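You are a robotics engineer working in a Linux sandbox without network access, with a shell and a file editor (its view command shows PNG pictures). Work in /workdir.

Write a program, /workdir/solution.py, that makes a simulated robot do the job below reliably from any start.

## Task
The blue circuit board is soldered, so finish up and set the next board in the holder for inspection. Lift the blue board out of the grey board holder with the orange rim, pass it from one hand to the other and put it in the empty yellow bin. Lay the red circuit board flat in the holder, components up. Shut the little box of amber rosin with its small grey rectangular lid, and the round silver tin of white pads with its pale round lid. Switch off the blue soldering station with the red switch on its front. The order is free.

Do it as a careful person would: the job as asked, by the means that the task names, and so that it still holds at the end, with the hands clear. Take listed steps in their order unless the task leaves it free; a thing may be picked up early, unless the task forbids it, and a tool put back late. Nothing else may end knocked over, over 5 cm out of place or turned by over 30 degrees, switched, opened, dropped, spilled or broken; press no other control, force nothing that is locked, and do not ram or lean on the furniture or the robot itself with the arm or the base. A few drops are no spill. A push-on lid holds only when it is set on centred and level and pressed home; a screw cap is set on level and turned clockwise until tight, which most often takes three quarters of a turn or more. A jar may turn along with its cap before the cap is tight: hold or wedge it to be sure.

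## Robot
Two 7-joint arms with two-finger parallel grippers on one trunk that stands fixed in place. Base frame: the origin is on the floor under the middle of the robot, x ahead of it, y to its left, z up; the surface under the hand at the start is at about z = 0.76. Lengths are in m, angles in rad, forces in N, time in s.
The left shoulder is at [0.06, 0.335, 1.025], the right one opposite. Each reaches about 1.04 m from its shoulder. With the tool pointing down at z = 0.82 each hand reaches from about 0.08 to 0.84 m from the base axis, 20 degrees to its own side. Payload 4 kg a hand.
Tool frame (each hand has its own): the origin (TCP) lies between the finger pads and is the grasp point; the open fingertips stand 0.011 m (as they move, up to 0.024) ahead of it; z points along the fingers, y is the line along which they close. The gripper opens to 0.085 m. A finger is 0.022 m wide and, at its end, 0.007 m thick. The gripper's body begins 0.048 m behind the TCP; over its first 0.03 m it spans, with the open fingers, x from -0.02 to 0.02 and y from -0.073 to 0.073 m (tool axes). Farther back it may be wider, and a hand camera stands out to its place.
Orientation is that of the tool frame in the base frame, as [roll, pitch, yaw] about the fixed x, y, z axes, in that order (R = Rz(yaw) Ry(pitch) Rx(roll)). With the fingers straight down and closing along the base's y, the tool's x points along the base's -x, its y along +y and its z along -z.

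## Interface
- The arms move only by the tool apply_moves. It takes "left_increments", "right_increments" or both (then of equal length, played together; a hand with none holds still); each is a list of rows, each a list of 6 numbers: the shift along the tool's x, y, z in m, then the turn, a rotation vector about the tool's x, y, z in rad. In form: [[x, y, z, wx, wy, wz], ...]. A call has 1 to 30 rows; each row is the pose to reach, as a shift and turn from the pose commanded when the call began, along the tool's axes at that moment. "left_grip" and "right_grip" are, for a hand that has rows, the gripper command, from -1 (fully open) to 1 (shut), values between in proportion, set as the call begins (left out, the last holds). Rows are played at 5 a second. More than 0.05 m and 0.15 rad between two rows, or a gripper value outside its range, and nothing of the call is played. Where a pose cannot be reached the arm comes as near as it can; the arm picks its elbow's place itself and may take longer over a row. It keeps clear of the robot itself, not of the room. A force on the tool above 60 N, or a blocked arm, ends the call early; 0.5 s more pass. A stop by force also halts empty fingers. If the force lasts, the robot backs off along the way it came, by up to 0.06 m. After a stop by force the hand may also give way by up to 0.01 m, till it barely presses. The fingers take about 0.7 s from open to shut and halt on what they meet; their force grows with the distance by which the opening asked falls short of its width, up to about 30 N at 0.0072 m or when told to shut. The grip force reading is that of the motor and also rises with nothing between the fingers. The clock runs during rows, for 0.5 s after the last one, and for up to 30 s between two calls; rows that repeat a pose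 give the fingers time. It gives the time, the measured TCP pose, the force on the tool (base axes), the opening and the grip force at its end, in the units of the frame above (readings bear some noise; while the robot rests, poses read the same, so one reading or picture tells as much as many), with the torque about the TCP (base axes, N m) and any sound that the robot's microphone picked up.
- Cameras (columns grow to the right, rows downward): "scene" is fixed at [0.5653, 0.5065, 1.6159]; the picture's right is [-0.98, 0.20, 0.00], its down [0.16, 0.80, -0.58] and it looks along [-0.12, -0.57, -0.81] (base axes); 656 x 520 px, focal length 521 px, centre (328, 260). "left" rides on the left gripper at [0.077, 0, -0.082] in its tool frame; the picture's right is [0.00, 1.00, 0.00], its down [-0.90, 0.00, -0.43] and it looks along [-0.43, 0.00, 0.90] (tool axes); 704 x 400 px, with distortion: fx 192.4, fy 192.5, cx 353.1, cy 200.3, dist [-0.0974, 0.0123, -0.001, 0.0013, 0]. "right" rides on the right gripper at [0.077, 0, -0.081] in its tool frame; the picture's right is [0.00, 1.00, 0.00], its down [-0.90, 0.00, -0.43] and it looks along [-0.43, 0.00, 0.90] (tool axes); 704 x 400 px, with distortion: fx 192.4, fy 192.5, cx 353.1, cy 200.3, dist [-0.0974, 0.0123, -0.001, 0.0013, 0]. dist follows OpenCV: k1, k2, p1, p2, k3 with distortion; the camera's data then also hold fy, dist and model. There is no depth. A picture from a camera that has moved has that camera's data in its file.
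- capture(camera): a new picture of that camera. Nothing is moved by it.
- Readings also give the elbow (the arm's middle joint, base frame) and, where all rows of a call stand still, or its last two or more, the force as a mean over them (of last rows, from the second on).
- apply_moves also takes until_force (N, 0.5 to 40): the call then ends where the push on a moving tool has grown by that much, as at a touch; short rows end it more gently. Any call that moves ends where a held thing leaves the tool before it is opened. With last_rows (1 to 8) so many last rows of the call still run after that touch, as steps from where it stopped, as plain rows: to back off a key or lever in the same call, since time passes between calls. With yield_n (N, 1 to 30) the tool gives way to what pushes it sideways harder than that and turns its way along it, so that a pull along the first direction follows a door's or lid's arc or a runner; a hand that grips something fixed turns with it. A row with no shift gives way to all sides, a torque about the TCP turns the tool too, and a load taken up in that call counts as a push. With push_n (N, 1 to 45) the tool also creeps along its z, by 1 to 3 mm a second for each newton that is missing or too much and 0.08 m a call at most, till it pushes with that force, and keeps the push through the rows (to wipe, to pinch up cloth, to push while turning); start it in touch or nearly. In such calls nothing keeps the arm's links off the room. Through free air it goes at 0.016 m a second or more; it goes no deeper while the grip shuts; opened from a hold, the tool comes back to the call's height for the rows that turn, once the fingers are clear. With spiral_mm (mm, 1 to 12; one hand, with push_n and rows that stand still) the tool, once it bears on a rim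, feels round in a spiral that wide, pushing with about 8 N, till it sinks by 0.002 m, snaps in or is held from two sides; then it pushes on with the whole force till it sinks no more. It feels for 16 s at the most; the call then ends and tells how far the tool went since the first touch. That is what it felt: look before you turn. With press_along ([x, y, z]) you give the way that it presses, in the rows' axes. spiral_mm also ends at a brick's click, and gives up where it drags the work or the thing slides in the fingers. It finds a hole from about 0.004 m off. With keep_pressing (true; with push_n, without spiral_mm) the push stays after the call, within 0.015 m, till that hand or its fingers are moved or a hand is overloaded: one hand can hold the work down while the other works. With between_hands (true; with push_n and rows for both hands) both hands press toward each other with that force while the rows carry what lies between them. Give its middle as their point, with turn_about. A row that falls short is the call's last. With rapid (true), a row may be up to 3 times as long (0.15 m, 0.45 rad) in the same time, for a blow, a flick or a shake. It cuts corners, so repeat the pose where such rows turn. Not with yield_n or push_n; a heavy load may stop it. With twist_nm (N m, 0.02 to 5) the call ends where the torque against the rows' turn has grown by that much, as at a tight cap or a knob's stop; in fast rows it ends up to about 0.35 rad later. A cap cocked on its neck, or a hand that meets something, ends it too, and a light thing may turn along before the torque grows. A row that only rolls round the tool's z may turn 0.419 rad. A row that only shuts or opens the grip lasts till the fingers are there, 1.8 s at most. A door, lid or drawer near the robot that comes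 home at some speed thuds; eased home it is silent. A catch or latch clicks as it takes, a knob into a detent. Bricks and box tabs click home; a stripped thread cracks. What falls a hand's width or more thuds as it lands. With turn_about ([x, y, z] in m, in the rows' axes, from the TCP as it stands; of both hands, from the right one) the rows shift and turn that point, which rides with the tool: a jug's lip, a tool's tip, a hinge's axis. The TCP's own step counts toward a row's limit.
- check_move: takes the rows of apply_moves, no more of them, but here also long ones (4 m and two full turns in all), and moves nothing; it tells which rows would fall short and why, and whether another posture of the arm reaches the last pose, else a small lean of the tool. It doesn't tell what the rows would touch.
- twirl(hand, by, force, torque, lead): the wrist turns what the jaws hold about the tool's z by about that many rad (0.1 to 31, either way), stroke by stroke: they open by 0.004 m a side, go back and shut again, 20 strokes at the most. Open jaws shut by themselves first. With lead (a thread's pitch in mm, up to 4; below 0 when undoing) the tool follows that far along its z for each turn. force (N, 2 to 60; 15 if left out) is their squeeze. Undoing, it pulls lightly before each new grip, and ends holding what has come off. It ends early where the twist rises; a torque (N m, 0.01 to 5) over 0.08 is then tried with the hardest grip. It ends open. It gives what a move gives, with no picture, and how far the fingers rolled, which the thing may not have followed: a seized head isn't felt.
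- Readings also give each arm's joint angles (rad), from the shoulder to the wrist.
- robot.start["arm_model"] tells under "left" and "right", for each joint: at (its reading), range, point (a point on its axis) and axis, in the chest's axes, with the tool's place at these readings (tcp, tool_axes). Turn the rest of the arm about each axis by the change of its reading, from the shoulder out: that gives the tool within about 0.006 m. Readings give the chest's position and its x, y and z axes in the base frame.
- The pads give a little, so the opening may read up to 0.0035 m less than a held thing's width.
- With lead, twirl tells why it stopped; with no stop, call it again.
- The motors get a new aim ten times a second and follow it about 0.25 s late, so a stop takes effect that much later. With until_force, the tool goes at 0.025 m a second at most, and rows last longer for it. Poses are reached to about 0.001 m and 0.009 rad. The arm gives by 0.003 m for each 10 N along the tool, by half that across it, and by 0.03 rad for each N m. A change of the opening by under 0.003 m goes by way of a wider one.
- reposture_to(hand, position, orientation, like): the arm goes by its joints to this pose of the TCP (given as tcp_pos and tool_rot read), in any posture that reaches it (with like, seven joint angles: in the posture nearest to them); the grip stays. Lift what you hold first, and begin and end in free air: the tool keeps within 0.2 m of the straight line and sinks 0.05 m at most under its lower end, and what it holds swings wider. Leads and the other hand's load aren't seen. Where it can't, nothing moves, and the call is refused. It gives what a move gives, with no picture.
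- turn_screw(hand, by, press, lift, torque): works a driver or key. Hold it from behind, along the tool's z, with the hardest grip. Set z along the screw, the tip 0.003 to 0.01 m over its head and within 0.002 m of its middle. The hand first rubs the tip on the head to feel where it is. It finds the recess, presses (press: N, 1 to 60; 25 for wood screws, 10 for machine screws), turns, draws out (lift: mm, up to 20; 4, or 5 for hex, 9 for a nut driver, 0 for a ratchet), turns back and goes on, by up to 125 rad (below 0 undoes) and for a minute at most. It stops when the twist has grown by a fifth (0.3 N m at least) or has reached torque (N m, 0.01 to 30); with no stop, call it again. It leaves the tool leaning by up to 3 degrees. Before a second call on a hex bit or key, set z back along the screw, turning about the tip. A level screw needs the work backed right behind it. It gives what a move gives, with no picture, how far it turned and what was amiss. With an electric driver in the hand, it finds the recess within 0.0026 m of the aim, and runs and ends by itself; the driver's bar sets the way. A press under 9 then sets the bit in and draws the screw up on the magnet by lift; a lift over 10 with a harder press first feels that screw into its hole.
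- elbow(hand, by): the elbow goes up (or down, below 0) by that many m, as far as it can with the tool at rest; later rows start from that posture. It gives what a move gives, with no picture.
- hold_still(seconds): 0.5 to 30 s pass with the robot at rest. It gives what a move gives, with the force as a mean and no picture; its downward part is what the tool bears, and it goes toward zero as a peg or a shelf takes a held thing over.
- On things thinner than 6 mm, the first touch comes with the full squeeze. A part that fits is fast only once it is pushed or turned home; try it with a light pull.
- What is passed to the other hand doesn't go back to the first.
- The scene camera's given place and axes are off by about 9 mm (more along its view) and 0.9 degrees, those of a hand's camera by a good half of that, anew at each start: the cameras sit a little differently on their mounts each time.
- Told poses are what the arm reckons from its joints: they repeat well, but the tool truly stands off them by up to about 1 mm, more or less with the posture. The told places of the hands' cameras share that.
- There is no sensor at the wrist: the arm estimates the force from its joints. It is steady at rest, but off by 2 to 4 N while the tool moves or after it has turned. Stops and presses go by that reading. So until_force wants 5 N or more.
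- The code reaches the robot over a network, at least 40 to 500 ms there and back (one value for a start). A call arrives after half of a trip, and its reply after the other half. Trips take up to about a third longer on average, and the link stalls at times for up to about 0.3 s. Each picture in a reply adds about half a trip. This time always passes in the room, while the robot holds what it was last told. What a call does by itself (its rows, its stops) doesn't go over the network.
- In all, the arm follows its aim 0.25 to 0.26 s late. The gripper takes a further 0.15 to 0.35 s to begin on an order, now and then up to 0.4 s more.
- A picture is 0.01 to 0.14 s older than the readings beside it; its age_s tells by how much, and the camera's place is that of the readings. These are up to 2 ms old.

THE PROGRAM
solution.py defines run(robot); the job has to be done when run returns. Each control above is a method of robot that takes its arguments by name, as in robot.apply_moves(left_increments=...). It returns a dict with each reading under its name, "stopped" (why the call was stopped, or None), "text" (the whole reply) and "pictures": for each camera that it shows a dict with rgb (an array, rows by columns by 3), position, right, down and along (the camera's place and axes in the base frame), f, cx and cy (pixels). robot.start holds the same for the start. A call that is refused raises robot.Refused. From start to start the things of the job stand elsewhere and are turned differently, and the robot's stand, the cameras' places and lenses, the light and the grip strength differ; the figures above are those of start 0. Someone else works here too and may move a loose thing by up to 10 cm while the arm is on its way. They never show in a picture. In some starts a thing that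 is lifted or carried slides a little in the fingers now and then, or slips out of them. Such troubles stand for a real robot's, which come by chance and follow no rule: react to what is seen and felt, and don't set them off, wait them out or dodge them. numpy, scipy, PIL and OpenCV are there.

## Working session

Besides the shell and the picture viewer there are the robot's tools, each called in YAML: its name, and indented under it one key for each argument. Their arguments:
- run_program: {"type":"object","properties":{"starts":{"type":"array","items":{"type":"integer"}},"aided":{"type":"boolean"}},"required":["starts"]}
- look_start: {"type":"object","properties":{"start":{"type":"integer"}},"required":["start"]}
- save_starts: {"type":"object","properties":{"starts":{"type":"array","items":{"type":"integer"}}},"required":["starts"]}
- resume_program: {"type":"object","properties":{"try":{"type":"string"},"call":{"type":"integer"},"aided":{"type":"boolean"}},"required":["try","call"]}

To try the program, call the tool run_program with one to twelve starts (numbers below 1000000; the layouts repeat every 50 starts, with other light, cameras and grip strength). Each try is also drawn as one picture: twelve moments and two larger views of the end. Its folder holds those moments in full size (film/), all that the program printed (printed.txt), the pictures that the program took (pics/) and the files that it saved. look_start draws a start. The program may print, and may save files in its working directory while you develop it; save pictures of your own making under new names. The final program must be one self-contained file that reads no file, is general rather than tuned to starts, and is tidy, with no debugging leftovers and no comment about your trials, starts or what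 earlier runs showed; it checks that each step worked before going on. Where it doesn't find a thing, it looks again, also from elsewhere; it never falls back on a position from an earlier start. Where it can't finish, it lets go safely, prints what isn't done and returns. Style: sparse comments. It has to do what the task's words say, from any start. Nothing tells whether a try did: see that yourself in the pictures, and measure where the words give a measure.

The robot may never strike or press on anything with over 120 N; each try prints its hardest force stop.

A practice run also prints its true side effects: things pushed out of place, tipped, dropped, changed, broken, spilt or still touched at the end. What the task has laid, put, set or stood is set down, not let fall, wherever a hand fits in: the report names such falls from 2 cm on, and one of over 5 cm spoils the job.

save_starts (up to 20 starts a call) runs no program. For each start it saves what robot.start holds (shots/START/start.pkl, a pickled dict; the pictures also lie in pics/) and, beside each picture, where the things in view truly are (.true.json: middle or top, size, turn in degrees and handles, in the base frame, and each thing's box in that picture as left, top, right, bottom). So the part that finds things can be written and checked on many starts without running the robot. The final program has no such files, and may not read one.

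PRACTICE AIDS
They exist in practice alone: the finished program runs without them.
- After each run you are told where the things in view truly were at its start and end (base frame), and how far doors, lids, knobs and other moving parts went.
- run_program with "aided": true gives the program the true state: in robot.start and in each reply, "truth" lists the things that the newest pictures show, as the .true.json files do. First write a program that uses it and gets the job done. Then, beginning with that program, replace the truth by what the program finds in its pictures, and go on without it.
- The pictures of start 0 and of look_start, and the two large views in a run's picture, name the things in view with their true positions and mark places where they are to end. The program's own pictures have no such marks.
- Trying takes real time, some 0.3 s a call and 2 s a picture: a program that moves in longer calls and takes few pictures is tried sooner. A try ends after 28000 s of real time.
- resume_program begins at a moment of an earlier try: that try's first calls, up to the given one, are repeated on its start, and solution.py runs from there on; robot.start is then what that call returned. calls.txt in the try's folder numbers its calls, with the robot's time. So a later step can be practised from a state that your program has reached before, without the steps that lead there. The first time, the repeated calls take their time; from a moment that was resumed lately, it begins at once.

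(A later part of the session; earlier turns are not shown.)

```bash
cd /workdir && cat src/c_camera.py src/d_things.py
```

```text
# ---------------------------------------------------------------- cameras

class View:
    """One picture of a hand's camera."""

    def __init__(self, hand, picture):
        self.hand, self.tool, self.width = hand, hand.pose, hand.width
        self.told = shift(*picture["position"])
        self.told[:3, :3] = Rotation.from_matrix(np.array([picture[k] for k in ("right", "down", "along")]).T).as_matrix()
        self.lens = np.array([[picture["f"], 0, picture["cx"]], [0, picture["fy"], picture["cy"]], [0, 0, 1]])
        self.distortion = np.array(picture["dist"], float)
        rgb = np.asarray(picture["rgb"], np.float32)
        cast = np.median((rgb / (rgb.mean(2, keepdims=True) + 1e-3))[:240:4, ::4], (0, 1))
        self.rgb = rgb / np.clip(cast, 0.8, 1.2)
        self.take_mount()

    def take_mount(self):
        self.frame = self.told @ nudge(self.hand.mount)
        self.open = np.zeros(self.rgb.shape[:2], np.float32)
        self.open[3:int(self.project(at(self.tool, (0.02, 0, -0.048)))[1]), 3:-3] = 1
        for side in (-1, 1):
            levels = finger_points(self.width, side)
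            for pair in zip(levels, levels[1:]):
                self.hide(at(self.tool, np.vstack(pair)))

    def hide(self, points):
        hull = cv2.convexHull(np.round(self.project(points)).astype(np.int32))
        cv2.fillConvexPoly(self.open, hull, 0)
        cv2.polylines(self.open, [hull], True, 0, 5)

    def project(self, points):
        x, y, z = np.moveaxis(at(inv(self.frame), points), -1, 0)
        z = np.maximum(z, np.hypot(x, y) / 3.2 + 1e-9)
        x, y = x / z, y / z
        k1, k2, p1, p2, k3 = self.distortion
        r = x * x + y * y
        gain = 1 + r * (k1 + r * (k2 + r * k3))
        bent = np.stack([x * gain + 2 * p1 * x * y + p2 * (r + 2 * x * x),
                         y * gain + 2 * p2 * x * y + p1 * (r + 2 * y * y)], -1)
        return bent * np.diag(self.lens)[:2] + self.lens[:2, 2]

    def detail(self, points):
        sight = points - at(self.frame)
        return (abs(sight[..., 2]) + 0.01) / norm(sight, axis=-1) ** 3

    def rays(self, pixels):
        """Unit rays in the camera's frame."""
        flat = cv2.undistortPointsIter(np.array(pixels, float).reshape(-1, 1, 2), self.lens, self.distortion,
                                       None, None, (3, 60, 1e-9)).reshape(-1, 2)
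        rays = np.c_[flat, np.ones(len(flat))]
        return rays / norm(rays, axis=1, keepdims=True)


def sample(image, pixels):
    return cv2.remap(image, pixels.astype(np.float32), None, cv2.INTER_LINEAR)


def grid(plane, half, cell):
    x, y = (np.arange(-round(h / cell), round(h / cell) + 1) * cell for h in np.broadcast_to(half, 2))
    return at(plane, np.stack(np.broadcast_arrays(x[:, None], y, 0.0), -1))


def fuse(views, points, feature):
    """A feature of the colours at these points, as a mean in which near and square-on views count most."""
    total = weights = 0
    for view in views:
        pixels = view.project(points)
        weight = sample(view.open, pixels) * view.detail(points) ** 1.5
        total, weights = total + feature(sample(view.rgb, pixels)) * weight, weights + weight
    return (total / np.where(weights > 0, weights, np.nan)).astype(np.float32)


def calibrate(views):
    """How the camera truly sits on its mount, from bench features seen in several views."""
    sift, features, pairs = cv2.SIFT_create(contrastThreshold=0.02), [], []
    for view in views:
        eye = view.frame
        cell = (eye[2, 3] - TABLE) / 250
        points = grid(shift(*at(eye, (0, 0, 200 * cell))[:2], TABLE + 0.005), 350 * cell, cell)
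        pixels = view.project(points)
        top = np.clip(sample(view.rgb.mean(2), pixels), 0, 255).astype(np.uint8)
        keys, codes = sift.detectAndCompute(top, sample(cv2.erode(view.open, np.ones((25, 25))), pixels).astype(np.uint8))
        if len(keys) > 10:
            places = points[0, 0] + np.array([(key.pt[1] - 0.25, key.pt[0] - 0.25, 0) for key in keys]) * cell
            features.append((view.told, places, view.rays(view.project(places)), codes))
    for index, (eye, places, rays, codes) in enumerate(features):
        for eye2, places2, rays2, codes2 in features[:index]:
            same = np.array([(a.queryIdx, a.trainIdx) for a, b in cv2.BFMatcher().knnMatch(codes, codes2, k=2)
                             if a.distance < 0.7 * b.distance and norm(places[a.queryIdx] - places2[a.trainIdx]) < 0.03])
            if len(same) > 5 and norm(at(eye) - at(eye2)) > 0.03:
                pairs.append((eye, rays[same[:, 0]], eye2, rays2[same[:, 1]]))

    def misses(mount):
        out = [mount[:3] * 60, mount[3:] * 30]
        for eye, rays, eye2, rays2 in pairs:
            eye, eye2 = eye @ nudge(mount), eye2 @ nudge(mount)
            a, b, base = rays @ eye[:3, :3].T, rays2 @ eye2[:3, :3].T, at(eye2) - at(eye)
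            out.append(200 * np.cross(a, b) @ base / np.hypot(norm(np.cross(base, a), axis=1), norm(np.cross(base, b), axis=1)))
        return np.concatenate(out)

    rough = least_squares(misses, np.zeros(6), loss="soft_l1", x_scale=0.01)
    fine = least_squares(misses, rough.x, loss="cauchy", f_scale=0.3, x_scale=0.01)
    if (abs(fine.fun) < 0.6).sum() < 100:
        raise Setback("the camera's mount could not be measured")
    return fine.x


# ---------------------------------------------------------------- things

class Thing:
    """A rectangle or disc of one colour, `top` above the thing's underside.

    hue is (degrees, spread), or None for what is merely paler than the bench. Where the sides
    have that colour too, it reaches down to the height `skirt`. The thing counts as seen when
    the share `sure` of its outline matches.
    """

    def __init__(self, name, size, top, hue=None, skirt=None, body=None, sure=0.8):
        self.name, self.top, self.hue, self.sure = name, top, hue, sure
        self.round = np.isscalar(size)
        self.half = np.broadcast_to(size, 2) / 2
        self.skirt = top if skirt is None else skirt
        self.body = np.array(body or (*2 * self.half, top))
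        self.hull = self.outline(32)[0] * 1.1

    def outline(self, count):
        """Points on the edge and their outward normals."""
        if self.round:
            angles = np.arange(count) * 2 * PI / count
            normals = np.c_[np.cos(angles), np.sin(angles), np.zeros(count)]
            return normals * self.half[0], normals
        along = np.tile(np.linspace(-0.8, 0.8, count // 4), 4)[:, None]
        normals = np.repeat([(1.0, 0, 0), (0, 1, 0), (-1, 0, 0), (0, -1, 0)], count // 4, axis=0)
        return (normals + along * normals[:, [1, 0, 2]]) * (*self.half, 0), normals

    def strength(self, rgb):
        if self.hue is None:
            return rgb.min(-1)
        hue, saturation, value = cv2.split(cv2.cvtColor(rgb, cv2.COLOR_RGB2HSV))
        off = abs((hue - self.hue[0] + 180) % 360 - 180)
        return np.clip(2.5 - 2 * off / self.hue[1], 0, 1) * saturation * value

    def strength_in_glare(self, rgb):
        return self.strength(rgb) + (0 if self.hue is None else np.maximum(rgb.min(-1) - 140, 0))

    def likeness(self, rgb):
        if self.hue is None:
            return 2.5 * np.log(self.strength(rgb) + 8)
        return np.clip((self.strength(rgb) / (rgb.max(-1) + 15) - 0.12) / 0.25, 0, 1)

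    def distance(self, pose, points):
        local = at(inv(pose @ shift(z=self.body[2] / 2)), points)
        beyond = abs(local) - self.body / 2
        if self.round:
            beyond = np.stack([(norm(local[..., :2] / self.body[:2], axis=-1) - 0.5) * self.body[0], beyond[..., 2]], -1)
        return norm(np.maximum(beyond, 0), axis=-1) + np.minimum(beyond.max(-1), 0)


BLUE = Thing("blue board", (0.076, 0.046), 0.0016, (212, 22), sure=0.6)
RED = Thing("red board", (0.0693, 0.0525), 0.0016, (358, 18), sure=0.55)
HOLDER = Thing("board holder", (0.0922, 0.0617), 0.020, (27, 12), skirt=0.017, body=(0.11, 0.08, 0.026), sure=0.65)
BIN = Thing("yellow bin", (0.18, 0.125), 0.06, (49, 13), skirt=0.0, sure=0.7)
TIN = Thing("tin", 0.0591, 0.022, body=(0.063, 0.063, 0.026), sure=0.6)
TIN_LID = Thing("tin lid", 0.0625, 0.003, sure=0.7)
ROSIN = Thing("rosin box", (0.031, 0.0139), 0.0125, (28, 18), body=(0.034, 0.017, 0.013))
ROSIN_LID = Thing("rosin lid", (0.0337, 0.0168), 0.004)
STATION = Thing("soldering station", (0.135, 0.112), 0.09, (208, 22), skirt=0.002, body=(0.17, 0.115, 0.095), sure=0.5)
SWITCH = Thing("red switch", (0.021, 0.0125), 0.004, (0, 20), sure=0.6)
MONITOR = Thing("monitor", (0.024, 0.452), 0.28)
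FOOT = Thing("monitor's foot", 0.162, 0.009, body=(0.162, 0.214, 0.009))
ASHTRAY = Thing("ashtray", 0.083, 0.094, sure=0.5)
CARTON = Thing("carton", (0.062, 0.048), 0.018, sure=0.6)
DRIVER = Thing("screwdriver", (0.084, 0.016), 0.012, (9, 12), skirt=0.007, sure=0.45)
DRIVER_TIP = (0.102, 0.0, 0.008)
DRIVER.hull = np.array([(x, radius * np.cos(a), 0.008 + radius * np.sin(a)) for x in np.linspace(-0.042, 0.102, 13)
                        for radius in [np.interp(x, (0.033, 0.052), (0.009, 0.002))] for a in np.arange(6) * PI / 3])

BED = 0.014
BIN_FLOOR = 0.004


def scan(views, thing, plane, half, count=5):
    """The likeliest poses of the thing on a plane, by how well its outline shows."""
    cell = max(0.0015, thing.half[0] / 20)
    picture = fuse(views, grid(plane @ shift(z=thing.top), half + thing.half[0] * 1.5, cell), thing.likeness)
    picture = cv2.GaussianBlur(picture, (0, 0), 0.7)
    points, normals = thing.outline(24)
    pad = int(norm(thing.half) / cell) + 3
    padded = np.pad(picture, pad, mode="edge")

    def seen_at(offsets):
        return [padded[i:i + picture.shape[0], j:j + picture.shape[1]]
                for i, j in np.round(offsets[:, :2] / cell).astype(int) + pad]

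    best, yaws = np.full(picture.shape, -9.0), np.zeros(picture.shape)
    for yaw in [0.0] if thing.round else np.arange(0, PI, 1.75 * cell / thing.half[0]):
        inner, outer = (seen_at(at(turn(z=yaw), points + side * 1.5 * cell * normals)) for side in (-1, 1))
        steps = [cv2.patchNaNs(np.minimum(a - b, 1 + 0.05 * (a - b)), 0.15) for a, b in zip(inner, outer)]
        sides = np.array([sum(steps[k:k + 3]) / 3 for k in range(0, 24, 3)])
        score = 0.7 * sides.mean(0) + 0.3 * sides.min(0)
        yaws[score > best] = yaw
        best = np.maximum(best, score)
    peaks = np.argwhere((best == ndimage.maximum_filter(best, 11)) & (best > 0.2))
    peaks = sorted(peaks, key=lambda peak: -best[tuple(peak)])[:count]
    return [plane @ shift(*(peak - np.array(picture.shape) // 2) * cell) @ turn(z=yaws[tuple(peak)]) for peak in peaks]


def find_edges(view, thing, pose, span):
    """Outline points in view, where their edge lies in the picture, its normal, and whether there is one."""
    points, normals = thing.outline(64)
    facing = ((at(inv(pose) @ view.frame) - points) * normals).sum(1) > 0
    points[:, 2] = np.where(facing, thing.skirt, thing.top)
    pixels = view.project(at(pose, points))
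    along = view.project(at(pose, points + 1e-4 * np.cross((0, 0, 1), normals))) - pixels
    along /= norm(along, axis=1, keepdims=True) + 1e-12
    outward = along[:, ::-1] * (-1, 1)
    offsets = np.arange(-span - 2, span + 2.1, 0.25)
    line = pixels[:, None] + offsets[:, None] * outward[:, None]
    profile = thing.strength_in_glare(sum(sample(view.rgb, line + k * along[:, None]) for k in (-1, 0, 1)) / 3)
    fall = profile[:, :-8] - profile[:, 8:]
    level = profile[:, :-8] + profile[:, 8:] if thing.hue is None else profile.max(1, keepdims=True)
    contrast = (fall / (level + 25))[:, 4:-4]
    window = contrast.argmax(1)[:, None] + np.arange(9)
    weights = np.take_along_axis(np.maximum(fall, 1e-3), window, 1) ** 2
    found = (weights * offsets[window + 4]).sum(1) / weights.sum(1)
    shown = sample(view.open, pixels[None])[0] > 0.99
    return points[shown], (pixels + found[:, None] * outward)[shown], outward[shown], contrast.max(1)[shown] > 0.05


LYING = (0.02, 0.02, 0.0003, 0.001, 0.001, 0.5)
ASKEW = (0.02, 0.02, 0.004, 0.1, 0.1, 0.5)


def fit(views, thing, guess, slack=LYING, held=False):
    """Refine a pose on the thing's edges. Returns it with the share of the outline that matches.

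    A held thing's pose is in the tool frame. slack tells how far each of its six ways may give.
    """
    carriers = [view.tool if held else np.eye(4) for view in views]
    change = np.zeros(6)

    def misses(six):
        return np.concatenate([((view.project(at(carrier @ guess @ nudge(six), points)) - pixels) * normals).sum(1)
                               for view, carrier, (points, pixels, normals, _) in zip(views, carriers, edges)])

    for span in (max(3, 70 * thing.half[0]), 2.5, 1.5):
        edges = [find_edges(view, thing, carrier @ guess @ nudge(change), span) for view, carrier in zip(views, carriers)]
        real = np.concatenate([edge[3] for edge in edges])
        change = least_squares(lambda six: np.r_[np.arctan(misses(six)[real] * 2 / span) * span / 2, six / slack],
                               change, x_scale=0.01, max_nfev=12).x
    matching = real & (abs(misses(change)) < max(0.9, 25 * thing.half[0]))
    return guess @ nudge(change), matching.sum() / max(len(matching), 32)


def best_views(views, pose, count=3):
    def worth(view):
        return view.detail(at(pose)) * sample(view.open, view.project(at(pose))[None, None])[0, 0]
    return sorted(views, key=worth)[-count:]


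def search(views, thing, plane, half, slack=LYING):
    """The best pose of the thing within `half` of the plane's origin, with its matching share."""
    fits = [fit(best_views(views, guess), thing, guess, slack) for guess in scan(views, thing, plane, np.array(half))]
    ranked = [(share - 0.06 * rank, rank) for rank, (_, share) in enumerate(fits)]
    return fits[max(ranked)[1]] if fits else (None, 0.0)


def capacitor(board):
    return np.array([0.009 - board.half[0], board.half[1] - 0.008, 0.0])


def right_way_round(views, thing, pose):
    """An outline leaves a half turn open: a board's pale socket or the screwdriver's shaft settles it."""
    def brightness(frame):
        spot = frame @ (shift(0.07, 0, 0.008) if thing is DRIVER else shift(*thing.half - 0.009, 0.005))
        return np.nanmean(fuse(best_views(views, pose), grid(spot, 0.002, 0.001), lambda rgb: np.log(rgb[..., 1] + 8)))
    return max((pose, pose @ turn(z=PI)), key=brightness)


def find_monitor(views):
    """The monitor's pose from the lower edge of its lit screen, or None. Its y runs to the left end."""
    screen_height, border, best = TABLE + 0.08, 0.02, np.zeros((0, 3))
    for view in views:
        lit = cv2.morphologyEx((view.rgb.min(2) > 150).astype(np.uint8), cv2.MORPH_OPEN, np.ones((5, 5)))
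        _, labels, stats, _ = cv2.connectedComponentsWithStats(lit)
        for label in np.flatnonzero(stats[:, cv2.CC_STAT_AREA] > 9000)[1:]:
            edge = cv2.findContours((labels == label).astype(np.uint8), cv2.RETR_EXTERNAL, cv2.CHAIN_APPROX_NONE)[0][0]
            rays = view.rays(edge) @ view.frame[:3, :3].T
            rays = rays[rays[:, 2] < -0.15]
            points = at(view.frame) + rays * (screen_height - view.frame[2, 3]) / rays[:, 2:]
            for a, b in zip(points[::10], points[40::10]):
                across = np.cross(b - a, (0, 0, 1)) / (norm(b - a) + 1e-9)
                behind = (points - a) @ across * np.sign(across[0])
                if abs(across[0]) > 0.8 and (behind < -0.01).mean() < 0.05 and (abs(behind) < 0.003).sum() > len(best):
                    best = points[abs(behind) < 0.003]
    if len(best) < 80:
        return None
    yaw = -np.arctan(np.polyfit(best[:, 1], best[:, 0], 1)[0])
    line = shift(*best.mean(0)) @ turn(z=yaw)
    strip = fuse(views, grid(line @ shift(0, 0.25, 0.008), (0, 0.25), 0.001), lambda rgb: rgb.min(-1))[0]
    left_end = np.argmax(strip < strip[0] / 2) * 0.001 + border
    return line @ shift(MONITOR.half[0] - 0.0035, left_end - MONITOR.half[1], -0.03)
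```

```bash
cd /workdir && cat mk.sh dev/log.py dev/wrap.py dev/only_rosin.py dev/off.py dev/t9.py res.py pic.py lg.sh ed.py
```

```text
cd /workdir; if [ "$1" = final ]; then cat src/[a-z]_*.py > solution.py; else cat src/[a-z]_*.py dev/log.py dev/wrap.py $1 > solution.py; fi; python3 -c "import solution"

import pickle as _pk, sys as _sys, traceback as _tb
class Log:
    def __init__(s, robot):
        s.r=robot; s.start=robot.start; s.Refused=robot.Refused; s.T={}; s.shots=[]; s.state=dict(robot.start); s.n=0; s.note(robot.start)
        s.f=open('log.txt','w')
    def note(s,o):
        for t in o.get('truth') or []: s.T[t['name']]=t
    def say(s,*a):
        s.f.write(' '.join(map(str,a))+'\n'); s.f.flush()
    def true(s,n,say=True):
        t=s.T[n]
        if say: s.say('   TRUE',n,[t.get(k) for k in('centre','yaw','tilt','foot_top_z','now')])
        return shift(t['centre'][0],t['centre'][1],t['foot_top_z'][0] if 'foot_top_z' in t else t['centre'][2])@turn(z=np.radians(t.get('yaw') or 0))
    def __getattr__(s,name):
        def f(**k):
            s.n+=1
            who='<'.join(x.name for x in _tb.extract_stack()[-2:-8:-1] if x.name not in('call','play','run','<module>','<lambda>','<listcomp>','_run_code','go','attempt','rec','ml','_run_module_code','run_path','main'))
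            try: o=getattr(s.r,name)(**k)
            except Exception as e:
                s.say(s.n,who,'REFUSED',e); raise
            s.note(o); s.state.update(o)
            if name=='capture':
                c=k['camera']; p=dict(o['pictures'][c]); p['rgb']=cv2.imencode('.png',np.asarray(p['rgb']))[1]; p.update(cam=c,n=s.n,who=who,truth=dict(s.T),state={a:b for a,b in s.state.items() if a not in('pictures','text','arm_model','truth')})
                s.shots.append(p); s.say(s.n,'PIC',c,who)
            else:
                h=k.get('hand') or ('left' if 'left_increments' in k else 'right')
                ex=[l[:110] for l in o['text'].split('\n') if l.strip() and not l.startswith(('t:','left_','right_','chest','left joints','right joints','truth'))]
                s.say(s.n,'%.0fs'%o['t'],h[0],who,' '.join('%.1f'%(x*1000) for x in o[h+'_tcp_pos']),'|',*['%.2f'%x for x in o[h+'_tool_rot']],'F',*o[h+'_ft_force'],'w %.1f'%(o[h+'_width']*1000),'q',*['%.1f'%x for x in o[h+'_joint angles']],*ex)
            return o
        return f
    def close(s):
        _pk.dump(s.shots,open('shots.pkl','wb')); s.f.close(); print(' '*3000)

_run=run
_NAMES={'blue board':'blue power board','red board':'salvaged circuit board','board holder':'board holder','yellow bin':'yellow parts bin','tin':'alcohol pad tin','tin lid':'alcohol tin lid','rosin box':'rosin box','rosin lid':'rosin box lid','red switch':'soldering station switch','screwdriver':'cross screwdriver'}
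def run(robot):
    global print, fit
    L=Log(robot); _p=print; last={}
    def print(*a):
        if str(a[0]).strip(): L.say('!!',*a)
        _p(*a)
    def cmp(tag,thing,pose):
        n=_NAMES.get(thing.name); x=''
        if pose is None: return L.say('  ##',tag,thing.name,'NONE',last.pop(thing,None))
        if n in L.T:
            t=L.T[n]; h=(t.get('size') or [0,0,0])[2]
            x='ERR %.1f %.1f %.1f yaw %.1f truetilt %s'%(*(at(pose,(0,0,h/2))-t['centre'])*1000,0 if thing.round else np.degrees(wrap(4*(yaw_of(pose)-np.radians(t.get('yaw') or 0)))/4),t.get('tilt'))
        L.say('  ##',tag,thing.name,'%.1f %.1f %.1f yaw %.1f tilt %.1f'%(*at(pose)*1000,np.degrees(yaw_of(pose)),np.degrees(tilt_of(pose))),x,'shares',last.pop(thing,[])[:8])
    _f=fit
    def fit(views,thing,*a,**k):
        o=_f(views,thing,*a,**k); last.setdefault(thing,[]).append(round(float(o[1]),2))
        who=_tb.extract_stack()[-2].name
        if who not in('search','<listcomp>','measure_load'): cmp('fit:'+who,thing,o[0])
        return o
    _r=Bench.recognise
    def rec(s,views,thing,*a,**k):
        o=_r(s,views,thing,*a,**k); cmp('rec',thing,o); return o
    Bench.recognise=rec
    _m=Bench.measure_load
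    def ml(s,hand,*a,**k):
        h0=hand.held; o=_m(s,hand,*a,**k); L.say('  ## slid',(six_of(hand.held@inv(h0))[3:]*57.3).round(1),((at(hand.held)-at(h0))*1000).round(1)); cmp('held',hand.load,hand.pose@hand.held); return o
    Bench.measure_load=ml
    try: _run(L)
    except Exception: L.say(_tb.format_exc())
    finally:
        for n in _NAMES.values():
            if n in L.T: L.true(n)
        L.close()

Job.switch_off=Job.shut_tin=Job.bin_blue_board=Job.seat_red_board=lambda s:None
import pickle,glob,os,sys,time
for f in sorted(glob.glob('/workdir/src/[a-z]_*.py')): exec(compile(open(f).read(),f,'exec'),globals())
def load(run,cal=True):
    S=pickle.load(open(run+'/shots.pkl','rb')); H={}
    mf=run+'/mount.pkl'; M=pickle.load(open(mf,'rb')) if os.path.exists(mf) else {}
    for c in('left','right'):
        h=Hand.__new__(Hand); h.side=c; h.mount=M.get(c,np.zeros(6)); H[c]=h
    def mk():
        V=[]
        for s in S:
            if s['cam']=='scene': continue
            h=H[s['cam']]; h.readings=s['state']; v=View(h,{**s,'rgb':cv2.imdecode(s['rgb'],1)}); v.s=s; v.cam=s['cam']; v.who=s['who']; v.n=s['n']; V.append(v)
        return V
    V=mk()
    if not M and cal:
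        for c in H: H[c].mount=M[c]=calibrate([v for v in V if v.cam==c and 'survey' in v.who][:8])
        pickle.dump(M,open(mf,'wb')); V=mk()
    return V
def tframe(t): return shift(t['centre'][0],t['centre'][1],t['foot_top_z'][0])@turn(z=np.radians(t.get('yaw') or 0))
def show(ims,cols,name='a',sc=1):
    ims=[np.clip(i,0,255).astype(np.uint8) for i in ims]; ims=[cv2.cvtColor(i,cv2.COLOR_GRAY2RGB) if i.ndim==2 else i for i in ims]
    if sc!=1: ims=[cv2.resize(i,None,fx=sc,fy=sc,interpolation=cv2.INTER_CUBIC if sc>1 else cv2.INTER_AREA) for i in ims]
    h=max(i.shape[0] for i in ims)+2;w=max(i.shape[1] for i in ims)+2
    W=np.zeros((h*((len(ims)+cols-1)//cols),w*cols,3),np.uint8)
    for k,i in enumerate(ims): W[h*(k//cols):h*(k//cols)+i.shape[0],w*(k%cols):w*(k%cols)+i.shape[1]]=i
    cv2.imwrite(f'/workdir/v/{name}.png',W[...,::-1])
import json
NAMES={BLUE:'blue power board',RED:'salvaged circuit board',HOLDER:'board holder',BIN:'yellow parts bin',TIN:'alcohol pad tin',TIN_LID:'alcohol tin lid',ROSIN:'rosin box',ROSIN_LID:'rosin box lid'}
def bench(s):
    sys.path.insert(0,'/workdir'); from summ import truth
    class R: start=pickle.load(open(f'/workdir/shots/{s}/start.pkl','rb'))
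    J=Job(R); T=truth(s); o=shift(*np.array(T['board holder bed']['top'][:2])-[0.58,0.07]); J.o=o
    for t in(RED,BIN,TIN,ROSIN): J.places[t]=at_height(tframe(T[NAMES[t]]),TABLE)
    J.places[BIN]=J.places[BIN]@turn(z=PI/2)
    J.places[HOLDER]=o@shift(.58,.07,TABLE)@turn(z=-PI/2); J.places[BLUE]=J.places[HOLDER]@shift(z=BED)
    J.places[TIN_LID]=o@shift(.32,.07,TABLE); J.places[ROSIN_LID]=o@shift(.59,-.28,TABLE)@turn(z=PI/2)
    J.places[STATION]=o@shift(.812,.121,TABLE); J.places[MONITOR]=o@shift(.804,-.169,.81)@turn(z=-.08)@shift(.013,-.23)
    return J
exec(open('/workdir/dev/off.py').read())
def bench2(s):
    J=bench(s); J.places[MONITOR]=m=J.o@shift(.804,-.169,.81)@turn(z=-.08)@shift(.012,-.224)
    J.places[FOOT]=at_height(m @ shift(-0.029), TABLE); J.places[ASHTRAY]=J.o@shift(.72,-.361,TABLE)
    J.places[CARTON]=J.o@shift(.699,-.17,TABLE)@turn(z=np.radians(82)); J.places[DRIVER]=J.o@shift(.683,.06,TABLE)@turn(z=np.radians(82))@shift(-.03)
    J.places[RED]=J.places[BLUE]
    return J
def dry(J,h,f):
    M=J.monitor_corner()
    def play(rows,*a,**k): h.aim=rows[-1]
    h.play=play; h.move=lambda g,*a,**k:play([g])
    st=lambda *p:J.skimming(h,M@down((*p,0),PI,-1.15))
    h.aim=shift(z=.008)@backed(J.places[DRIVER]@inv(h.held),.012); J.glide(h,f[0]); h.aim=f[-1]
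    for p in ((-0.15, -0.05), (-0.14, 0.04),(0.02, 0.085), (0.07, 0.085),(-.08,.085)): J.glide(h,st(*p)); assert h.reaches(h.aim),p
    J.glide(h,f[0]); J.glide(h,shift(z=.008)@J.places[DRIVER]@inv(h.held))
if __name__=='__main__':
  for s in (5,12,38,30,9,21):
    J=bench2(s); h=J.right; M=J.monitor_corner(); t=time.time()
    def desc(w): return w and 'head %.0f tilt %.2f open %.0f w %.0f'%(np.degrees(bearing(w[0][:,2])),tilt_of(w[0]@FLIP),w[2]*1000,w[3]*1000)
    w=J.slanted_grip(h,ROSIN); d=J.slanted_grip(h,DRIVER)
    print(s,at(inv(M)@J.places[ROSIN]).round(3)[:2],desc(w),'| driver',d is not None,'%.1fs'%(time.time()-t))
    if not w:
        h.load,h.held=DRIVER,d[1]; h.readings['right_width']=.018
        for k in range(8):
            t=time.time()
            try: f=J.stroke(h)
            except Setback as e: print('   ',e); break
            dry(J,h,f)
            tp=at(f[1]@h.held,DRIVER_TIP); ax=(f[0]@h.held)[:3,0]; over=(tp-at(J.places[ROSIN]))@ax
            J.places[ROSIN]=shift(*at(f[3]-f[1]))@J.places[ROSIN]; w=J.slanted_grip(h,ROSIN,.006)
            print('    yaw %.0f over %.0f slant %.2f ->'%(np.degrees(bearing(ax)+.08),over*1000,-(f[1]@h.held)[2,0]),at(inv(M)@J.places[ROSIN]).round(3)[:2],desc(w),'%.1fs'%(time.time()-t))
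            if w: break
import sys,glob,re,ast,numpy as np
for n in sys.argv[1:]:
  for d in sorted(glob.glob(f'runs/{int(n):03d}_*')):
    try: L=open(d+'/log.txt').read().split('\n')
    except OSError: print(d,open(d+'/printed.txt').read().strip()); continue
    T={}; last=''
    out=[]
    for l in L:
        m=re.match(r'   TRUE (.*?) (\[\[.*)',l)
        if m: T[m[1]]=ast.literal_eval(m[2])
        if re.match(r'\d+ \d+s',l): last=' '.join(l.split()[:2])
        if l.startswith('!!'): out.append(f'    [{last}] '+l[3:150])
        if 'Error' in l: out.append('    '+l)
    c=lambda k:np.array(T[k][0]) if k in T else np.full(3,np.nan)
    r=lambda v:' '.join('%.0f'%(x*1000) for x in v)
    print(d[5:],last,'| blue',r(c('blue power board')-c('yellow parts bin')),'| red',r(c('salvaged circuit board')-c('board holder')),T['salvaged circuit board'][2],'| tin',r(c('alcohol tin lid')-c('alcohol pad tin')),'| rosin',r(c('rosin box lid')-c('rosin box')),'| sw',T['soldering station switch'][4])
    if out: print('\n'.join(out))
exec(open('/workdir/dev/off.py').read())
S={s['n']:s for s in pickle.load(open(f'/workdir/runs/{sys.argv[1]}/shots.pkl','rb'))}
g=lambda im:255*(np.clip(im,0,255)/255)**.65
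show([g(cv2.imdecode(S[int(n)]['rgb'],1)) if n[0]!='f' else cv2.resize(cv2.imread(glob.glob(f'/workdir/runs/{sys.argv[1]}/film/{int(n[1:]):02d}_*')[0])[...,::-1],(600,450)) for n in sys.argv[2:]],2,'a')
# lg.sh run from to
awk -v a=$2 -v b=$3 '{ if ($1 ~ /^[0-9]+$/) n=$1; if (n>=a && n<=b) print }' runs/$1/log.txt | grep -v " PIC \| r glide<\|reposture<swing" | sed -E -e 's/stopped in row/STOP/' -e 's/\((left|right) hand\)://' -e 's/the force on the tool changed by as much as was asked.*/touch/' -e 's/(<[a-z_]+<[a-z_]+)<[a-z_<]+/\1/' -e 's/-?3\.14 //' -e 's/truetilt/tt/' | cut -c1-${4:-170}
import glob
def rep(a,b,count=1):
    hits=[f for f in sorted(glob.glob('/workdir/src/*.py')) if a in open(f).read()]
    assert len(hits)==1,(hits,a)
    s=open(hits[0]).read(); assert count==0 or s.count(a)==count,(s.count(a),a)
    open(hits[0],'w').write(s.replace(a,b))
def fn(name,new):
    """replace the def (method or function) called name"""
    import re
    for f in sorted(glob.glob('/workdir/src/*.py')):
        L=open(f).read().split('\n')
        for i,l in enumerate(L):
            m=re.match(r'( *)def '+name+r'\(',l)
            if m:
                ind=len(m[1]); j=i+1
                while j<len(L) and (not L[j].strip() or len(L[j])-len(L[j].lstrip())>ind): j+=1
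                while not L[j-1].strip(): j-=1
                L[i:j]=new.strip('\n').split('\n') if new else []
                if not new: del L[i]
                open(f,'w').write('\n'.join(L)); return
    raise KeyError(name)
```

```bash
cd /workdir && grep -n "##" runs/019_start21/log.txt | cut -c1-200 | head -50; cat runs/019_start21/printed.txt | head -20
```

```text
75:  ## rec soldering station 762.2 171.0 760.1 yaw 179.9 tilt 0.0  shares [0.92, 0.45]
76:  ## rec board holder 529.4 120.4 760.0 yaw 89.9 tilt 0.0 ERR -0.6 0.4 0.0 yaw -0.1 truetilt 0 shares [1.0, 0.49, 0.53, 0.57, 0.48]
77:  ## rec blue board 529.3 120.3 774.1 yaw -90.2 tilt 0.0 ERR -0.7 0.3 0.6 yaw -0.2 truetilt 0 shares [0.95, 0.48, 0.47, 0.64, 0.41]
78:  ## rec red board 398.8 -12.5 760.0 yaw 70.3 tilt 0.0 ERR -0.2 0.5 0.5 yaw 0.3 truetilt 0 shares [0.88]
79:  ## rec yellow bin 278.7 343.1 759.8 yaw 148.7 tilt 0.0 ERR -0.3 0.2 -0.2 yaw -0.3 truetilt 0 shares [1.0, 0.51]
80:  ## rec tin 265.1 -22.4 759.8 yaw 0.0 tilt 0.0 ERR 0.1 0.6 0.3 yaw 0.0 truetilt 0 shares [0.95, 0.5, 0.42, 0.38, 0.22]
81:  ## rec tin lid 270.0 120.5 759.7 yaw -4.8 tilt 0.0 ERR 0.0 0.5 0.2 yaw 0.0 truetilt 0 shares [1.0, 0.44, 0.22, 0.2, 0.3]
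82:  ## rec rosin box NONE [0.49, 0.38, 0.43, 0.35, 0.33]
83:  ## rec rosin lid 540.3 -229.4 759.7 yaw 89.8 tilt 0.0 ERR 0.3 0.6 -0.3 yaw -0.2 truetilt 0 shares [1.0, 0.66, 0.52, 0.46, 0.47]
84:  ## rec carton 649.1 -119.7 759.9 yaw 81.9 tilt 0.0  shares [1.0, 0.29, 0.59, 0.21, 0.69]
85:  ## rec screwdriver 627.5 77.3 760.0 yaw -100.3 tilt 0.0 ERR -5.5 -32.7 -0.0 yaw -2.3 truetilt 0 shares [0.52, 0.27]
86:  ## rec ashtray 669.4 -310.5 759.9 yaw -10.0 tilt 0.0  shares [0.94, 0.16, 0.16, 0.27, 0.16]
108:  ## rec rosin box NONE [0.38]
115:  ## rec rosin box 840.2 -306.7 760.0 yaw 154.7 tilt 0.0 ERR 0.2 0.3 0.5 yaw 0.7 truetilt 0 shares [0.95, 0.32, 0.29]
126:  ## rec rosin box NONE [0.44, 0.32]
133:  ## rec rosin box 840.3 -306.4 760.0 yaw 154.3 tilt 0.0 ERR 0.3 0.6 0.5 yaw 0.3 truetilt 0 shares [0.93, 0.3, 0.32]
144:  ## rec rosin box NONE [0.45, 0.27]
151:  ## rec rosin box 840.5 -307.7 760.0 yaw 154.9 tilt 0.0 ERR 0.5 -0.7 0.5 yaw 0.9 truetilt 0 shares [0.85, 0.41, 0.28, 0.27]
162:  ## rec rosin box NONE [0.51, 0.34]
169:  ## rec rosin box 840.4 -307.0 760.0 yaw 154.9 tilt 0.0 ERR 0.4 -0.0 0.5 yaw 0.9 truetilt 0 shares [0.92, 0.33, 0.34, 0.5]
180:  ## rec rosin box NONE [0.4, 0.3]
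187:  ## rec rosin box 840.3 -307.3 760.0 yaw 155.1 tilt 0.0 ERR 0.3 -0.3 0.5 yaw 1.1 truetilt 0 shares [0.91, 0.28, 0.3]
198:  ## rec rosin box NONE [0.33, 0.27]
205:  ## rec rosin box 840.2 -307.2 760.0 yaw 154.6 tilt 0.0 ERR 0.2 -0.2 0.5 yaw 0.6 truetilt 0 shares [0.93, 0.29, 0.27]
shut the rosin box: there is no room to take the screwdriver
shut the rosin box: there is no room to take the screwdriver
shut the rosin box: there is no room to take the screwdriver
shut the rosin box: there is no room to take the screwdriver
shut the rosin box: there is no room to take the screwdriver
shut the rosin box: there is no room to take the screwdriver
NOT DONE: shut the rosin box
                                                                                                                                                                                                                                                                                                                                                                                                                                                                                                                                                                                                                                                                                                                                                                                                                                                                                                                                                                                                                                                                                                                                                                                                                                                                                                                                                                                                                                                                                                                                                                                                                                                                                                                                                                                       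                                                                                                                                                                                                                                                                                                                                                                                                                                                                                                                                                                                                                                                                                                                                                                                                                                                                                                                                                                                                                                                                                                                                                                                                                                                                                                                                 
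```

```bash
cd /workdir && sh lg.sh 019_start12 100 200 200 | head -70; grep " PIC " runs/019_start12/log.txt | tail -30 | cut -c1-100
```

```text
100 242s r move<swing<travel 579.1 -71.6 889.8 | -3.10 -0.85 0.81 F 3.5 -2.0 -1.1 w 18.4 q 0.7 0.7 0.7 2.1 1.2 -0.9 -0.9
101 244s r move<swing<travel 567.4 -74.4 890.3 | -3.06 -0.96 1.09 F 4.4 -0.8 -2.2 w 18.4 q 0.5 0.8 0.7 2.0 1.4 -1.3 -0.7
102 246s r move<swing<travel 555.0 -77.0 890.4 | -1.15 1.43 F 2.7 -1.0 -2.1 w 18.4 q 0.3 0.9 0.6 1.8 1.5 -1.6 -0.5
103 248s r move<travel<glide 555.2 -76.8 809.0 | -1.15 1.43 F 2.9 0.0 -0.9 w 18.4 q 0.3 1.1 0.5 1.8 1.4 -1.6 -0.4
105 253s r move<glide<scoop 559.2 -47.0 808.8 | -1.15 1.43 F 1.9 -1.8 -0.6 w 18.4 q 0.3 1.1 0.5 1.8 1.4 -1.5 -0.4
106 255s r grip<scoop<borrow_driver 559.2 -47.0 808.8 | -1.15 1.43 F 2.2 -1.7 -0.7 w 30.4 q 0.3 1.1 0.5 1.8 1.4 -1.5 -0.4
  ## rec screwdriver 628.6 83.4 759.9 yaw 80.5 tilt 0.0 ERR -4.4 -26.6 -0.1 yaw -1.5 tt 0 shares [0.66, 0.75, 0.23, 0.33]
109 262s r move<glide<scoop 614.4 -1.1 809.3 | -3.13 -1.15 1.40 F 1.9 -1.9 -3.1 w 30.4 q 0.4 1.1 0.5 1.6 1.3 -1.4 -0.6
110 264s r grip<scoop<borrow_driver 614.4 -1.1 809.3 | -3.13 -1.15 1.40 F 2.0 -1.7 -3.4 w 30.4 q 0.4 1.1 0.5 1.6 1.3 -1.4 -0.6
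  ## rec screwdriver 627.7 80.8 760.0 yaw 81.5 tilt 0.0 ERR -5.3 -29.2 -0.0 yaw -0.5 tt 0 shares [0.88, 0.24, 0.34, 0.11]
  ## fit:scoop screwdriver 627.8 77.7 764.0 yaw 81.6 tilt 5.0 ERR -5.8 -32.1 4.0 yaw -0.4 tt 0 shares [0.75]
112 266s r grip<scoop<borrow_driver 614.4 -1.1 809.3 | -3.13 -1.15 1.40 F 1.5 -1.4 -3.4 w 30.4 q 0.4 1.1 0.5 1.6 1.3 -1.4 -0.6
114 272s r move<glide<scoop 619.3 34.8 791.3 | 2.94 -1.13 1.61 F 0.1 -2.5 -2.2 w 30.4 q 0.4 1.2 0.4 1.6 1.2 -1.4 -0.5
115 274s r feel<scoop<borrow_driver 621.3 42.5 786.0 | 2.94 -1.12 1.61 F -0.1 0.3 0.9 w 30.4 q 0.4 1.2 0.4 1.6 1.2 -1.3 -0.5
116 276s r grip<scoop<borrow_driver 621.2 42.5 785.9 | 2.94 -1.12 1.61 F -0.7 0.4 0.7 w 18.0 q 0.5 1.2 0.4 1.6 1.2 -1.3 -0.5
117 278s r move<scoop<borrow_driver 619.5 31.0 795.6 | 2.94 -1.13 1.61 F 1.7 0.8 3.0 w 0.0 q 0.4 1.2 0.4 1.6 1.2 -1.4 -0.5
118 279s r move<scoop<borrow_driver 619.3 31.0 795.7 | 2.94 -1.13 1.61 F 1.8 1.4 1.8 w 0.0 q 0.4 1.2 0.4 1.6 1.2 -1.4 -0.5 STOP 1  the held thing left the tool; the commanded pose is now the measured 
!! shut the rosin box: the right hand did not arrive (STOP 1  the held thing left the tool; the commanded pose is now the measured one)
119 281s r rise<travel<glide 619.0 30.5 889.7 | 2.94 -1.12 1.60 F 1.3 0.8 0.0 w 0.0 q 0.5 1.0 0.5 1.6 1.3 -1.3 -0.6
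120 283s r move<swing<travel 589.4 -6.2 890.0 | 3.08 -0.74 1.48 F 1.2 1.3 0.7 w 0.0 q 0.6 0.8 0.7 1.6 1.7 -1.2 -1.0
121 285s r move<swing<travel 559.5 -43.2 889.9 | 3.13 -0.35 1.42 F 2.4 0.8 0.6 w 0.0 q 0.9 0.8 0.9 1.5 2.1 -1.2 -1.4
122 287s r move<travel<glide 559.9 -43.6 815.4 | -0.35 1.43 F 1.3 0.3 0.0 w 0.0 q 0.8 0.9 0.8 1.6 2.0 -1.1 -1.3
124 292s r move<glide<scoop 563.9 -14.0 815.5 | -0.35 1.43 F 1.5 0.2 -0.6 w 0.0 q 0.9 0.9 0.8 1.5 2.0 -1.1 -1.3
125 294s r grip<scoop<borrow_driver 563.9 -14.0 815.5 | -0.35 1.43 F 1.6 0.1 -0.2 w 30.0 q 0.9 0.9 0.8 1.5 2.0 -1.1 -1.3
  ## rec screwdriver 630.3 66.2 760.0 yaw 88.8 tilt 0.0 ERR -2.7 -32.8 -0.0 yaw -0.2 tt 0 shares [0.73, 0.2, 0.25]
128 301s r move<glide<scoop 629.9 27.9 815.7 | -0.35 1.55 F -0.7 0.3 0.3 w 30.0 q 0.8 1.1 0.8 1.1 2.0 -1.2 -1.5
129 303s r grip<scoop<borrow_driver 629.9 27.9 815.7 | -0.35 1.55 F -0.6 0.3 0.1 w 30.0 q 0.8 1.1 0.8 1.1 2.0 -1.2 -1.5
  ## rec screwdriver 628.8 68.2 768.4 yaw 89.1 tilt 11.4 ERR -2.6 -30.8 8.3 yaw 0.1 tt 0 shares [0.52, 0.36, 0.29, 0.22, 0.28, 0.84, 0.32, 0.18]
  ## fit:scoop screwdriver 627.5 66.9 763.9 yaw 89.7 tilt 12.5 ERR -3.9 -32.7 3.7 yaw 0.7 tt 0 shares [0.64]
131 306s r grip<scoop<borrow_driver 629.9 27.9 815.7 | -0.35 1.55 F -0.7 0.3 0.0 w 30.0 q 0.8 1.1 0.8 1.1 2.0 -1.2 -1.5
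133 311s r move<glide<scoop 638.2 72.8 801.1 | -2.94 -0.35 1.49 F 2.7 1.1 1.8 w 30.0 q 0.6 1.3 0.7 0.6 2.0 -1.5 -1.8
134 313s r feel<scoop<borrow_driver 634.3 80.0 796.2 | -2.93 -0.35 1.49 F -0.9 -1.0 -1.2 w 30.0 q 0.6 1.3 0.7 0.6 2.0 -1.5 -1.8
135 315s r grip<scoop<borrow_driver 634.0 79.0 792.7 | -2.93 -0.34 1.48 F -1.3 -1.6 -1.8 w 0.0 q 0.6 1.3 0.7 0.6 2.0 -1.5 -1.8 STOP 3  the held thing left the tool; the commanded pose is now the measu
136 317s r grip<scoop<borrow_driver 634.1 79.1 793.2 | -2.93 -0.34 1.48 F -1.0 -1.8 -2.5 w 30.0 q 0.6 1.3 0.7 0.6 2.0 -1.5 -1.8
!! shut the rosin box: the fingers missed the screwdriver
138 324s r move<glide<scoop 631.6 -7.7 816.1 | -2.93 -0.34 1.49 F -2.7 0.4 -3.3 w 30.0 q 0.6 1.2 0.8 0.9 2.1 -1.5 -1.6
139 325s r grip<scoop<borrow_driver 631.6 -7.7 816.0 | -2.93 -0.34 1.49 F -2.1 0.6 -3.5 w 30.0 q 0.6 1.2 0.8 0.9 2.1 -1.5 -1.6
  ## rec screwdriver 603.7 66.4 764.1 yaw 90.1 tilt 22.1 ERR -1.2 -32.5 3.5 yaw -0.9 tt 0 shares [0.56, 0.26, 0.17, 0.16, 0.7, 0.09, 0.32, 0.31]
142 334s r move<glide<scoop 563.1 0.9 814.7 | 2.73 -0.44 1.71 F -0.1 -0.5 -1.1 w 30.0 q 0.9 0.8 0.7 1.9 1.5 -0.7 -0.6
143 335s r grip<scoop<borrow_driver 563.1 0.9 814.7 | 2.73 -0.44 1.71 F 0.0 -0.4 -1.0 w 30.0 q 0.9 0.8 0.7 1.9 1.5 -0.7 -0.6
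  ## rec screwdriver 600.2 65.9 760.0 yaw 90.7 tilt 0.0 ERR -1.8 -32.1 0.0 yaw -0.3 tt 0 shares [0.77, 0.3, 0.31, 0.34, 0.29]
  ## fit:scoop screwdriver 599.1 66.3 764.3 yaw 89.8 tilt 6.9 ERR -2.4 -32.4 4.2 yaw -1.2 tt 0 shares [0.65]
145 338s r grip<scoop<borrow_driver 563.1 0.9 814.7 | 2.73 -0.44 1.71 F 0.1 -0.9 -1.1 w 30.0 q 0.9 0.8 0.7 1.9 1.5 -0.7 -0.6
147 344s r move<glide<scoop 601.6 67.6 799.6 | -3.06 -0.45 1.54 F -2.2 0.2 -1.1 w 30.0 q 0.7 1.1 0.7 1.2 2.0 -1.2 -1.4
148 346s r feel<scoop<borrow_driver 600.7 75.3 793.3 | -3.06 -0.45 1.54 F -1.0 -1.4 -0.4 w 30.0 q 0.7 1.1 0.7 1.1 2.0 -1.2 -1.4
149 349s r grip<scoop<borrow_driver 601.1 75.1 794.0 | -3.06 -0.45 1.54 F -1.3 -1.1 -0.7 w 16.8 q 0.7 1.1 0.7 1.1 2.0 -1.2 -1.4
150 351s r move<scoop<borrow_driver 603.3 62.8 802.4 | -3.06 -0.45 1.54 F -1.8 0.8 -2.2 w 16.8 q 0.7 1.1 0.7 1.2 2.0 -1.2 -1.4
!! shut the rosin box: the right hand was stopped: STOP 9  the held thing left the tool; the commanded pose is now the measured one
153 361s r move<glide<scoop 655.0 -28.4 815.0 | -3.13 -0.35 1.54 F 1.2 0.1 -0.8 w 0.0 q 0.6 1.1 0.7 1.1 2.1 -1.2 -1.4
154 363s r grip<scoop<borrow_driver 655.0 -28.4 815.0 | -3.13 -0.35 1.54 F 1.0 0.2 -1.1 w 30.0 q 0.6 1.1 0.7 1.1 2.1 -1.2 -1.4
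  ## rec screwdriver 610.5 62.2 764.5 yaw 86.2 tilt 29.8 ERR -1.5 -33.1 3.5 yaw -1.8 tt 0 shares [0.36, 0.38, 0.22, 0.14, 0.2, 0.88, 0.19, 0.5]
157 371s r move<glide<scoop 556.2 6.7 812.2 | 2.59 -0.38 1.69 F 1.1 -2.2 -0.1 w 30.0 q 1.0 0.8 0.7 2.0 1.1 -0.6 -0.3
158 372s r grip<scoop<borrow_driver 556.2 6.7 812.2 | 2.59 -0.38 1.69 F 0.8 -2.4 0.0 w 30.0 q 1.0 0.8 0.7 2.0 1.1 -0.6 -0.3
  ## rec screwdriver 599.6 63.2 766.7 yaw 88.4 tilt 3.9 ERR -7.9 -31.9 6.6 yaw 0.4 tt 0 shares [0.64, 0.42, 0.39, 0.28, 0.34, 0.88, 0.47, 0.55]
  ## fit:scoop screwdriver 597.7 62.7 768.6 yaw 86.2 tilt 7.3 ERR -9.3 -32.1 8.6 yaw -1.8 tt 0 shares [0.49]
160 376s r grip<scoop<borrow_driver 556.3 6.7 812.2 | 2.59 -0.38 1.69 F 0.8 -2.4 -0.2 w 30.0 q 1.0 0.8 0.7 2.0 1.1 -0.6 -0.3
162 383s r move<glide<scoop 604.3 66.7 800.3 | -3.01 -0.30 1.46 F 2.7 -1.5 -1.2 w 30.0 q 0.7 1.1 0.7 1.0 2.2 -1.3 -1.7
163 385s r feel<scoop<borrow_driver 601.7 75.3 795.3 | -3.01 -0.30 1.46 F 1.2 -1.1 0.4 w 30.0 q 0.8 1.1 0.7 1.0 2.2 -1.3 -1.7
164 387s r grip<scoop<borrow_driver 602.9 75.7 801.3 | -3.02 -0.31 1.46 F -1.1 0.1 0.1 w 0.0 q 0.8 1.1 0.7 1.0 2.2 -1.3 -1.7 STOP 3  the held thing left the tool; the commanded pose is now the measure
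165 389s r grip<scoop<borrow_driver 602.9 75.8 801.3 | -3.02 -0.31 1.46 F -1.1 0.4 0.2 w 30.0 q 0.8 1.1 0.7 1.0 2.2 -1.3 -1.7
!! shut the rosin box: the fingers missed the screwdriver
167 395s r move<glide<scoop 581.2 -16.8 815.5 | -3.02 -0.31 1.46 F -1.2 -0.9 -0.7 w 30.0 q 0.7 1.0 0.7 1.3 2.2 -1.2 -1.5
168 397s r grip<scoop<borrow_driver 581.2 -16.8 815.5 | -3.02 -0.31 1.46 F -1.4 -1.2 -0.8 w 30.0 q 0.7 1.0 0.7 1.3 2.2 -1.2 -1.5
  ## rec screwdriver 586.3 66.9 765.7 yaw 81.0 tilt 15.7 ERR -6.7 -32.1 5.4 yaw 0.0 tt 0 shares [0.55, 0.47, 0.44, 0.21, 0.22, 0.89, 0.44, 0.56]
171 404s r move<glide<scoop 597.9 -13.6 814.0 | -2.83 -0.62 1.25 F 0.0 1.1 -0.2 w 30.0 q 0.5 1.0 0.5 1.3 1.9 -1.3 -1.3
172 406s r grip<scoop<borrow_driver 597.9 -13.6 814.0 | -2.83 -0.62 1.25 F 0.1 1.2 -0.2 w 30.0 q 0.5 1.0 0.5 1.3 1.9 -1.3 -1.3
  ## rec screwdriver 591.6 66.5 761.9 yaw 79.5 tilt 24.6 ERR -6.7 -31.8 1.2 yaw -1.5 tt 0 shares [0.52, 0.23, 0.06, 0.66, 0.27, 0.86, 0.4, 0.59]
  ## fit:scoop screwdriver 593.5 65.5 764.3 yaw 80.4 tilt 33.3 ERR -5.9 -32.3 3.0 yaw -0.6 tt 0 shares [0.8]
174 409s r grip<scoop<borrow_driver 597.9 -13.6 814.0 | -2.83 -0.62 1.25 F -0.3 0.9 -0.4 w 30.0 q 0.5 1.0 0.5 1.3 1.9 -1.3 -1.3
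175 410s r rise<travel<glide 598.0 -13.6 890.3 | -2.83 -0.62 1.25 F -2.3 -0.8 0.0 w 30.0 q 0.5 0.9 0.5 1.3 2.0 -1.4 -1.4
25 PIC right look<look_past_load<survey<take_stock
28 PIC right look<look_past_load<survey<take_stock
32 PIC right look<look_past_load<survey<take_stock
35 PIC right look<look_past_load<survey<take_stock
39 PIC right look<look_past_load<survey<take_stock
52 PIC left look<look_past_load<survey<take_stock
55 PIC left look<look_past_load<survey<take_stock
58 PIC left look<look_past_load<survey<take_stock
61 PIC left look<look_past_load<survey<take_stock
64 PIC left look<look_past_load<survey<take_stock
68 PIC left look<look_past_load<survey<take_stock
71 PIC left look<look_past_load<survey<take_stock
75 PIC left look<look_past_load<survey<take_stock
93 PIC right look<look_past_load<peer<shut_rosin
96 PIC right look<look_past_load<peer<shut_rosin
107 PIC right look<look_past_load<scoop<borrow_driver<fetch_rosin
111 PIC right look<look_past_load<scoop<borrow_driver<fetch_rosin
126 PIC right look<look_past_load<scoop<borrow_driver<return_driver
130 PIC right look<look_past_load<scoop<borrow_driver<return_driver
140 PIC right look<look_past_load<scoop<borrow_driver<return_driver
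144 PIC right look<look_past_load<scoop<borrow_driver<return_driver
155 PIC right look<look_past_load<scoop<borrow_driver<return_driver
159 PIC right look<look_past_load<scoop<borrow_driver<return_driver
169 PIC right look<look_past_load<scoop<borrow_driver<return_driver
173 PIC right look<look_past_load<scoop<borrow_driver<return_driver
188 PIC right look<look_past_load<scoop<borrow_driver<return_driver
192 PIC right look<look_past_load<scoop<borrow_driver<return_driver
216 PIC right look<look_past_load<peer<shut_rosin
219 PIC right look<look_past_load<peer<shut_rosin
230 PIC right look<look_past_load<scoop<borrow_driver<fetch_rosin
```

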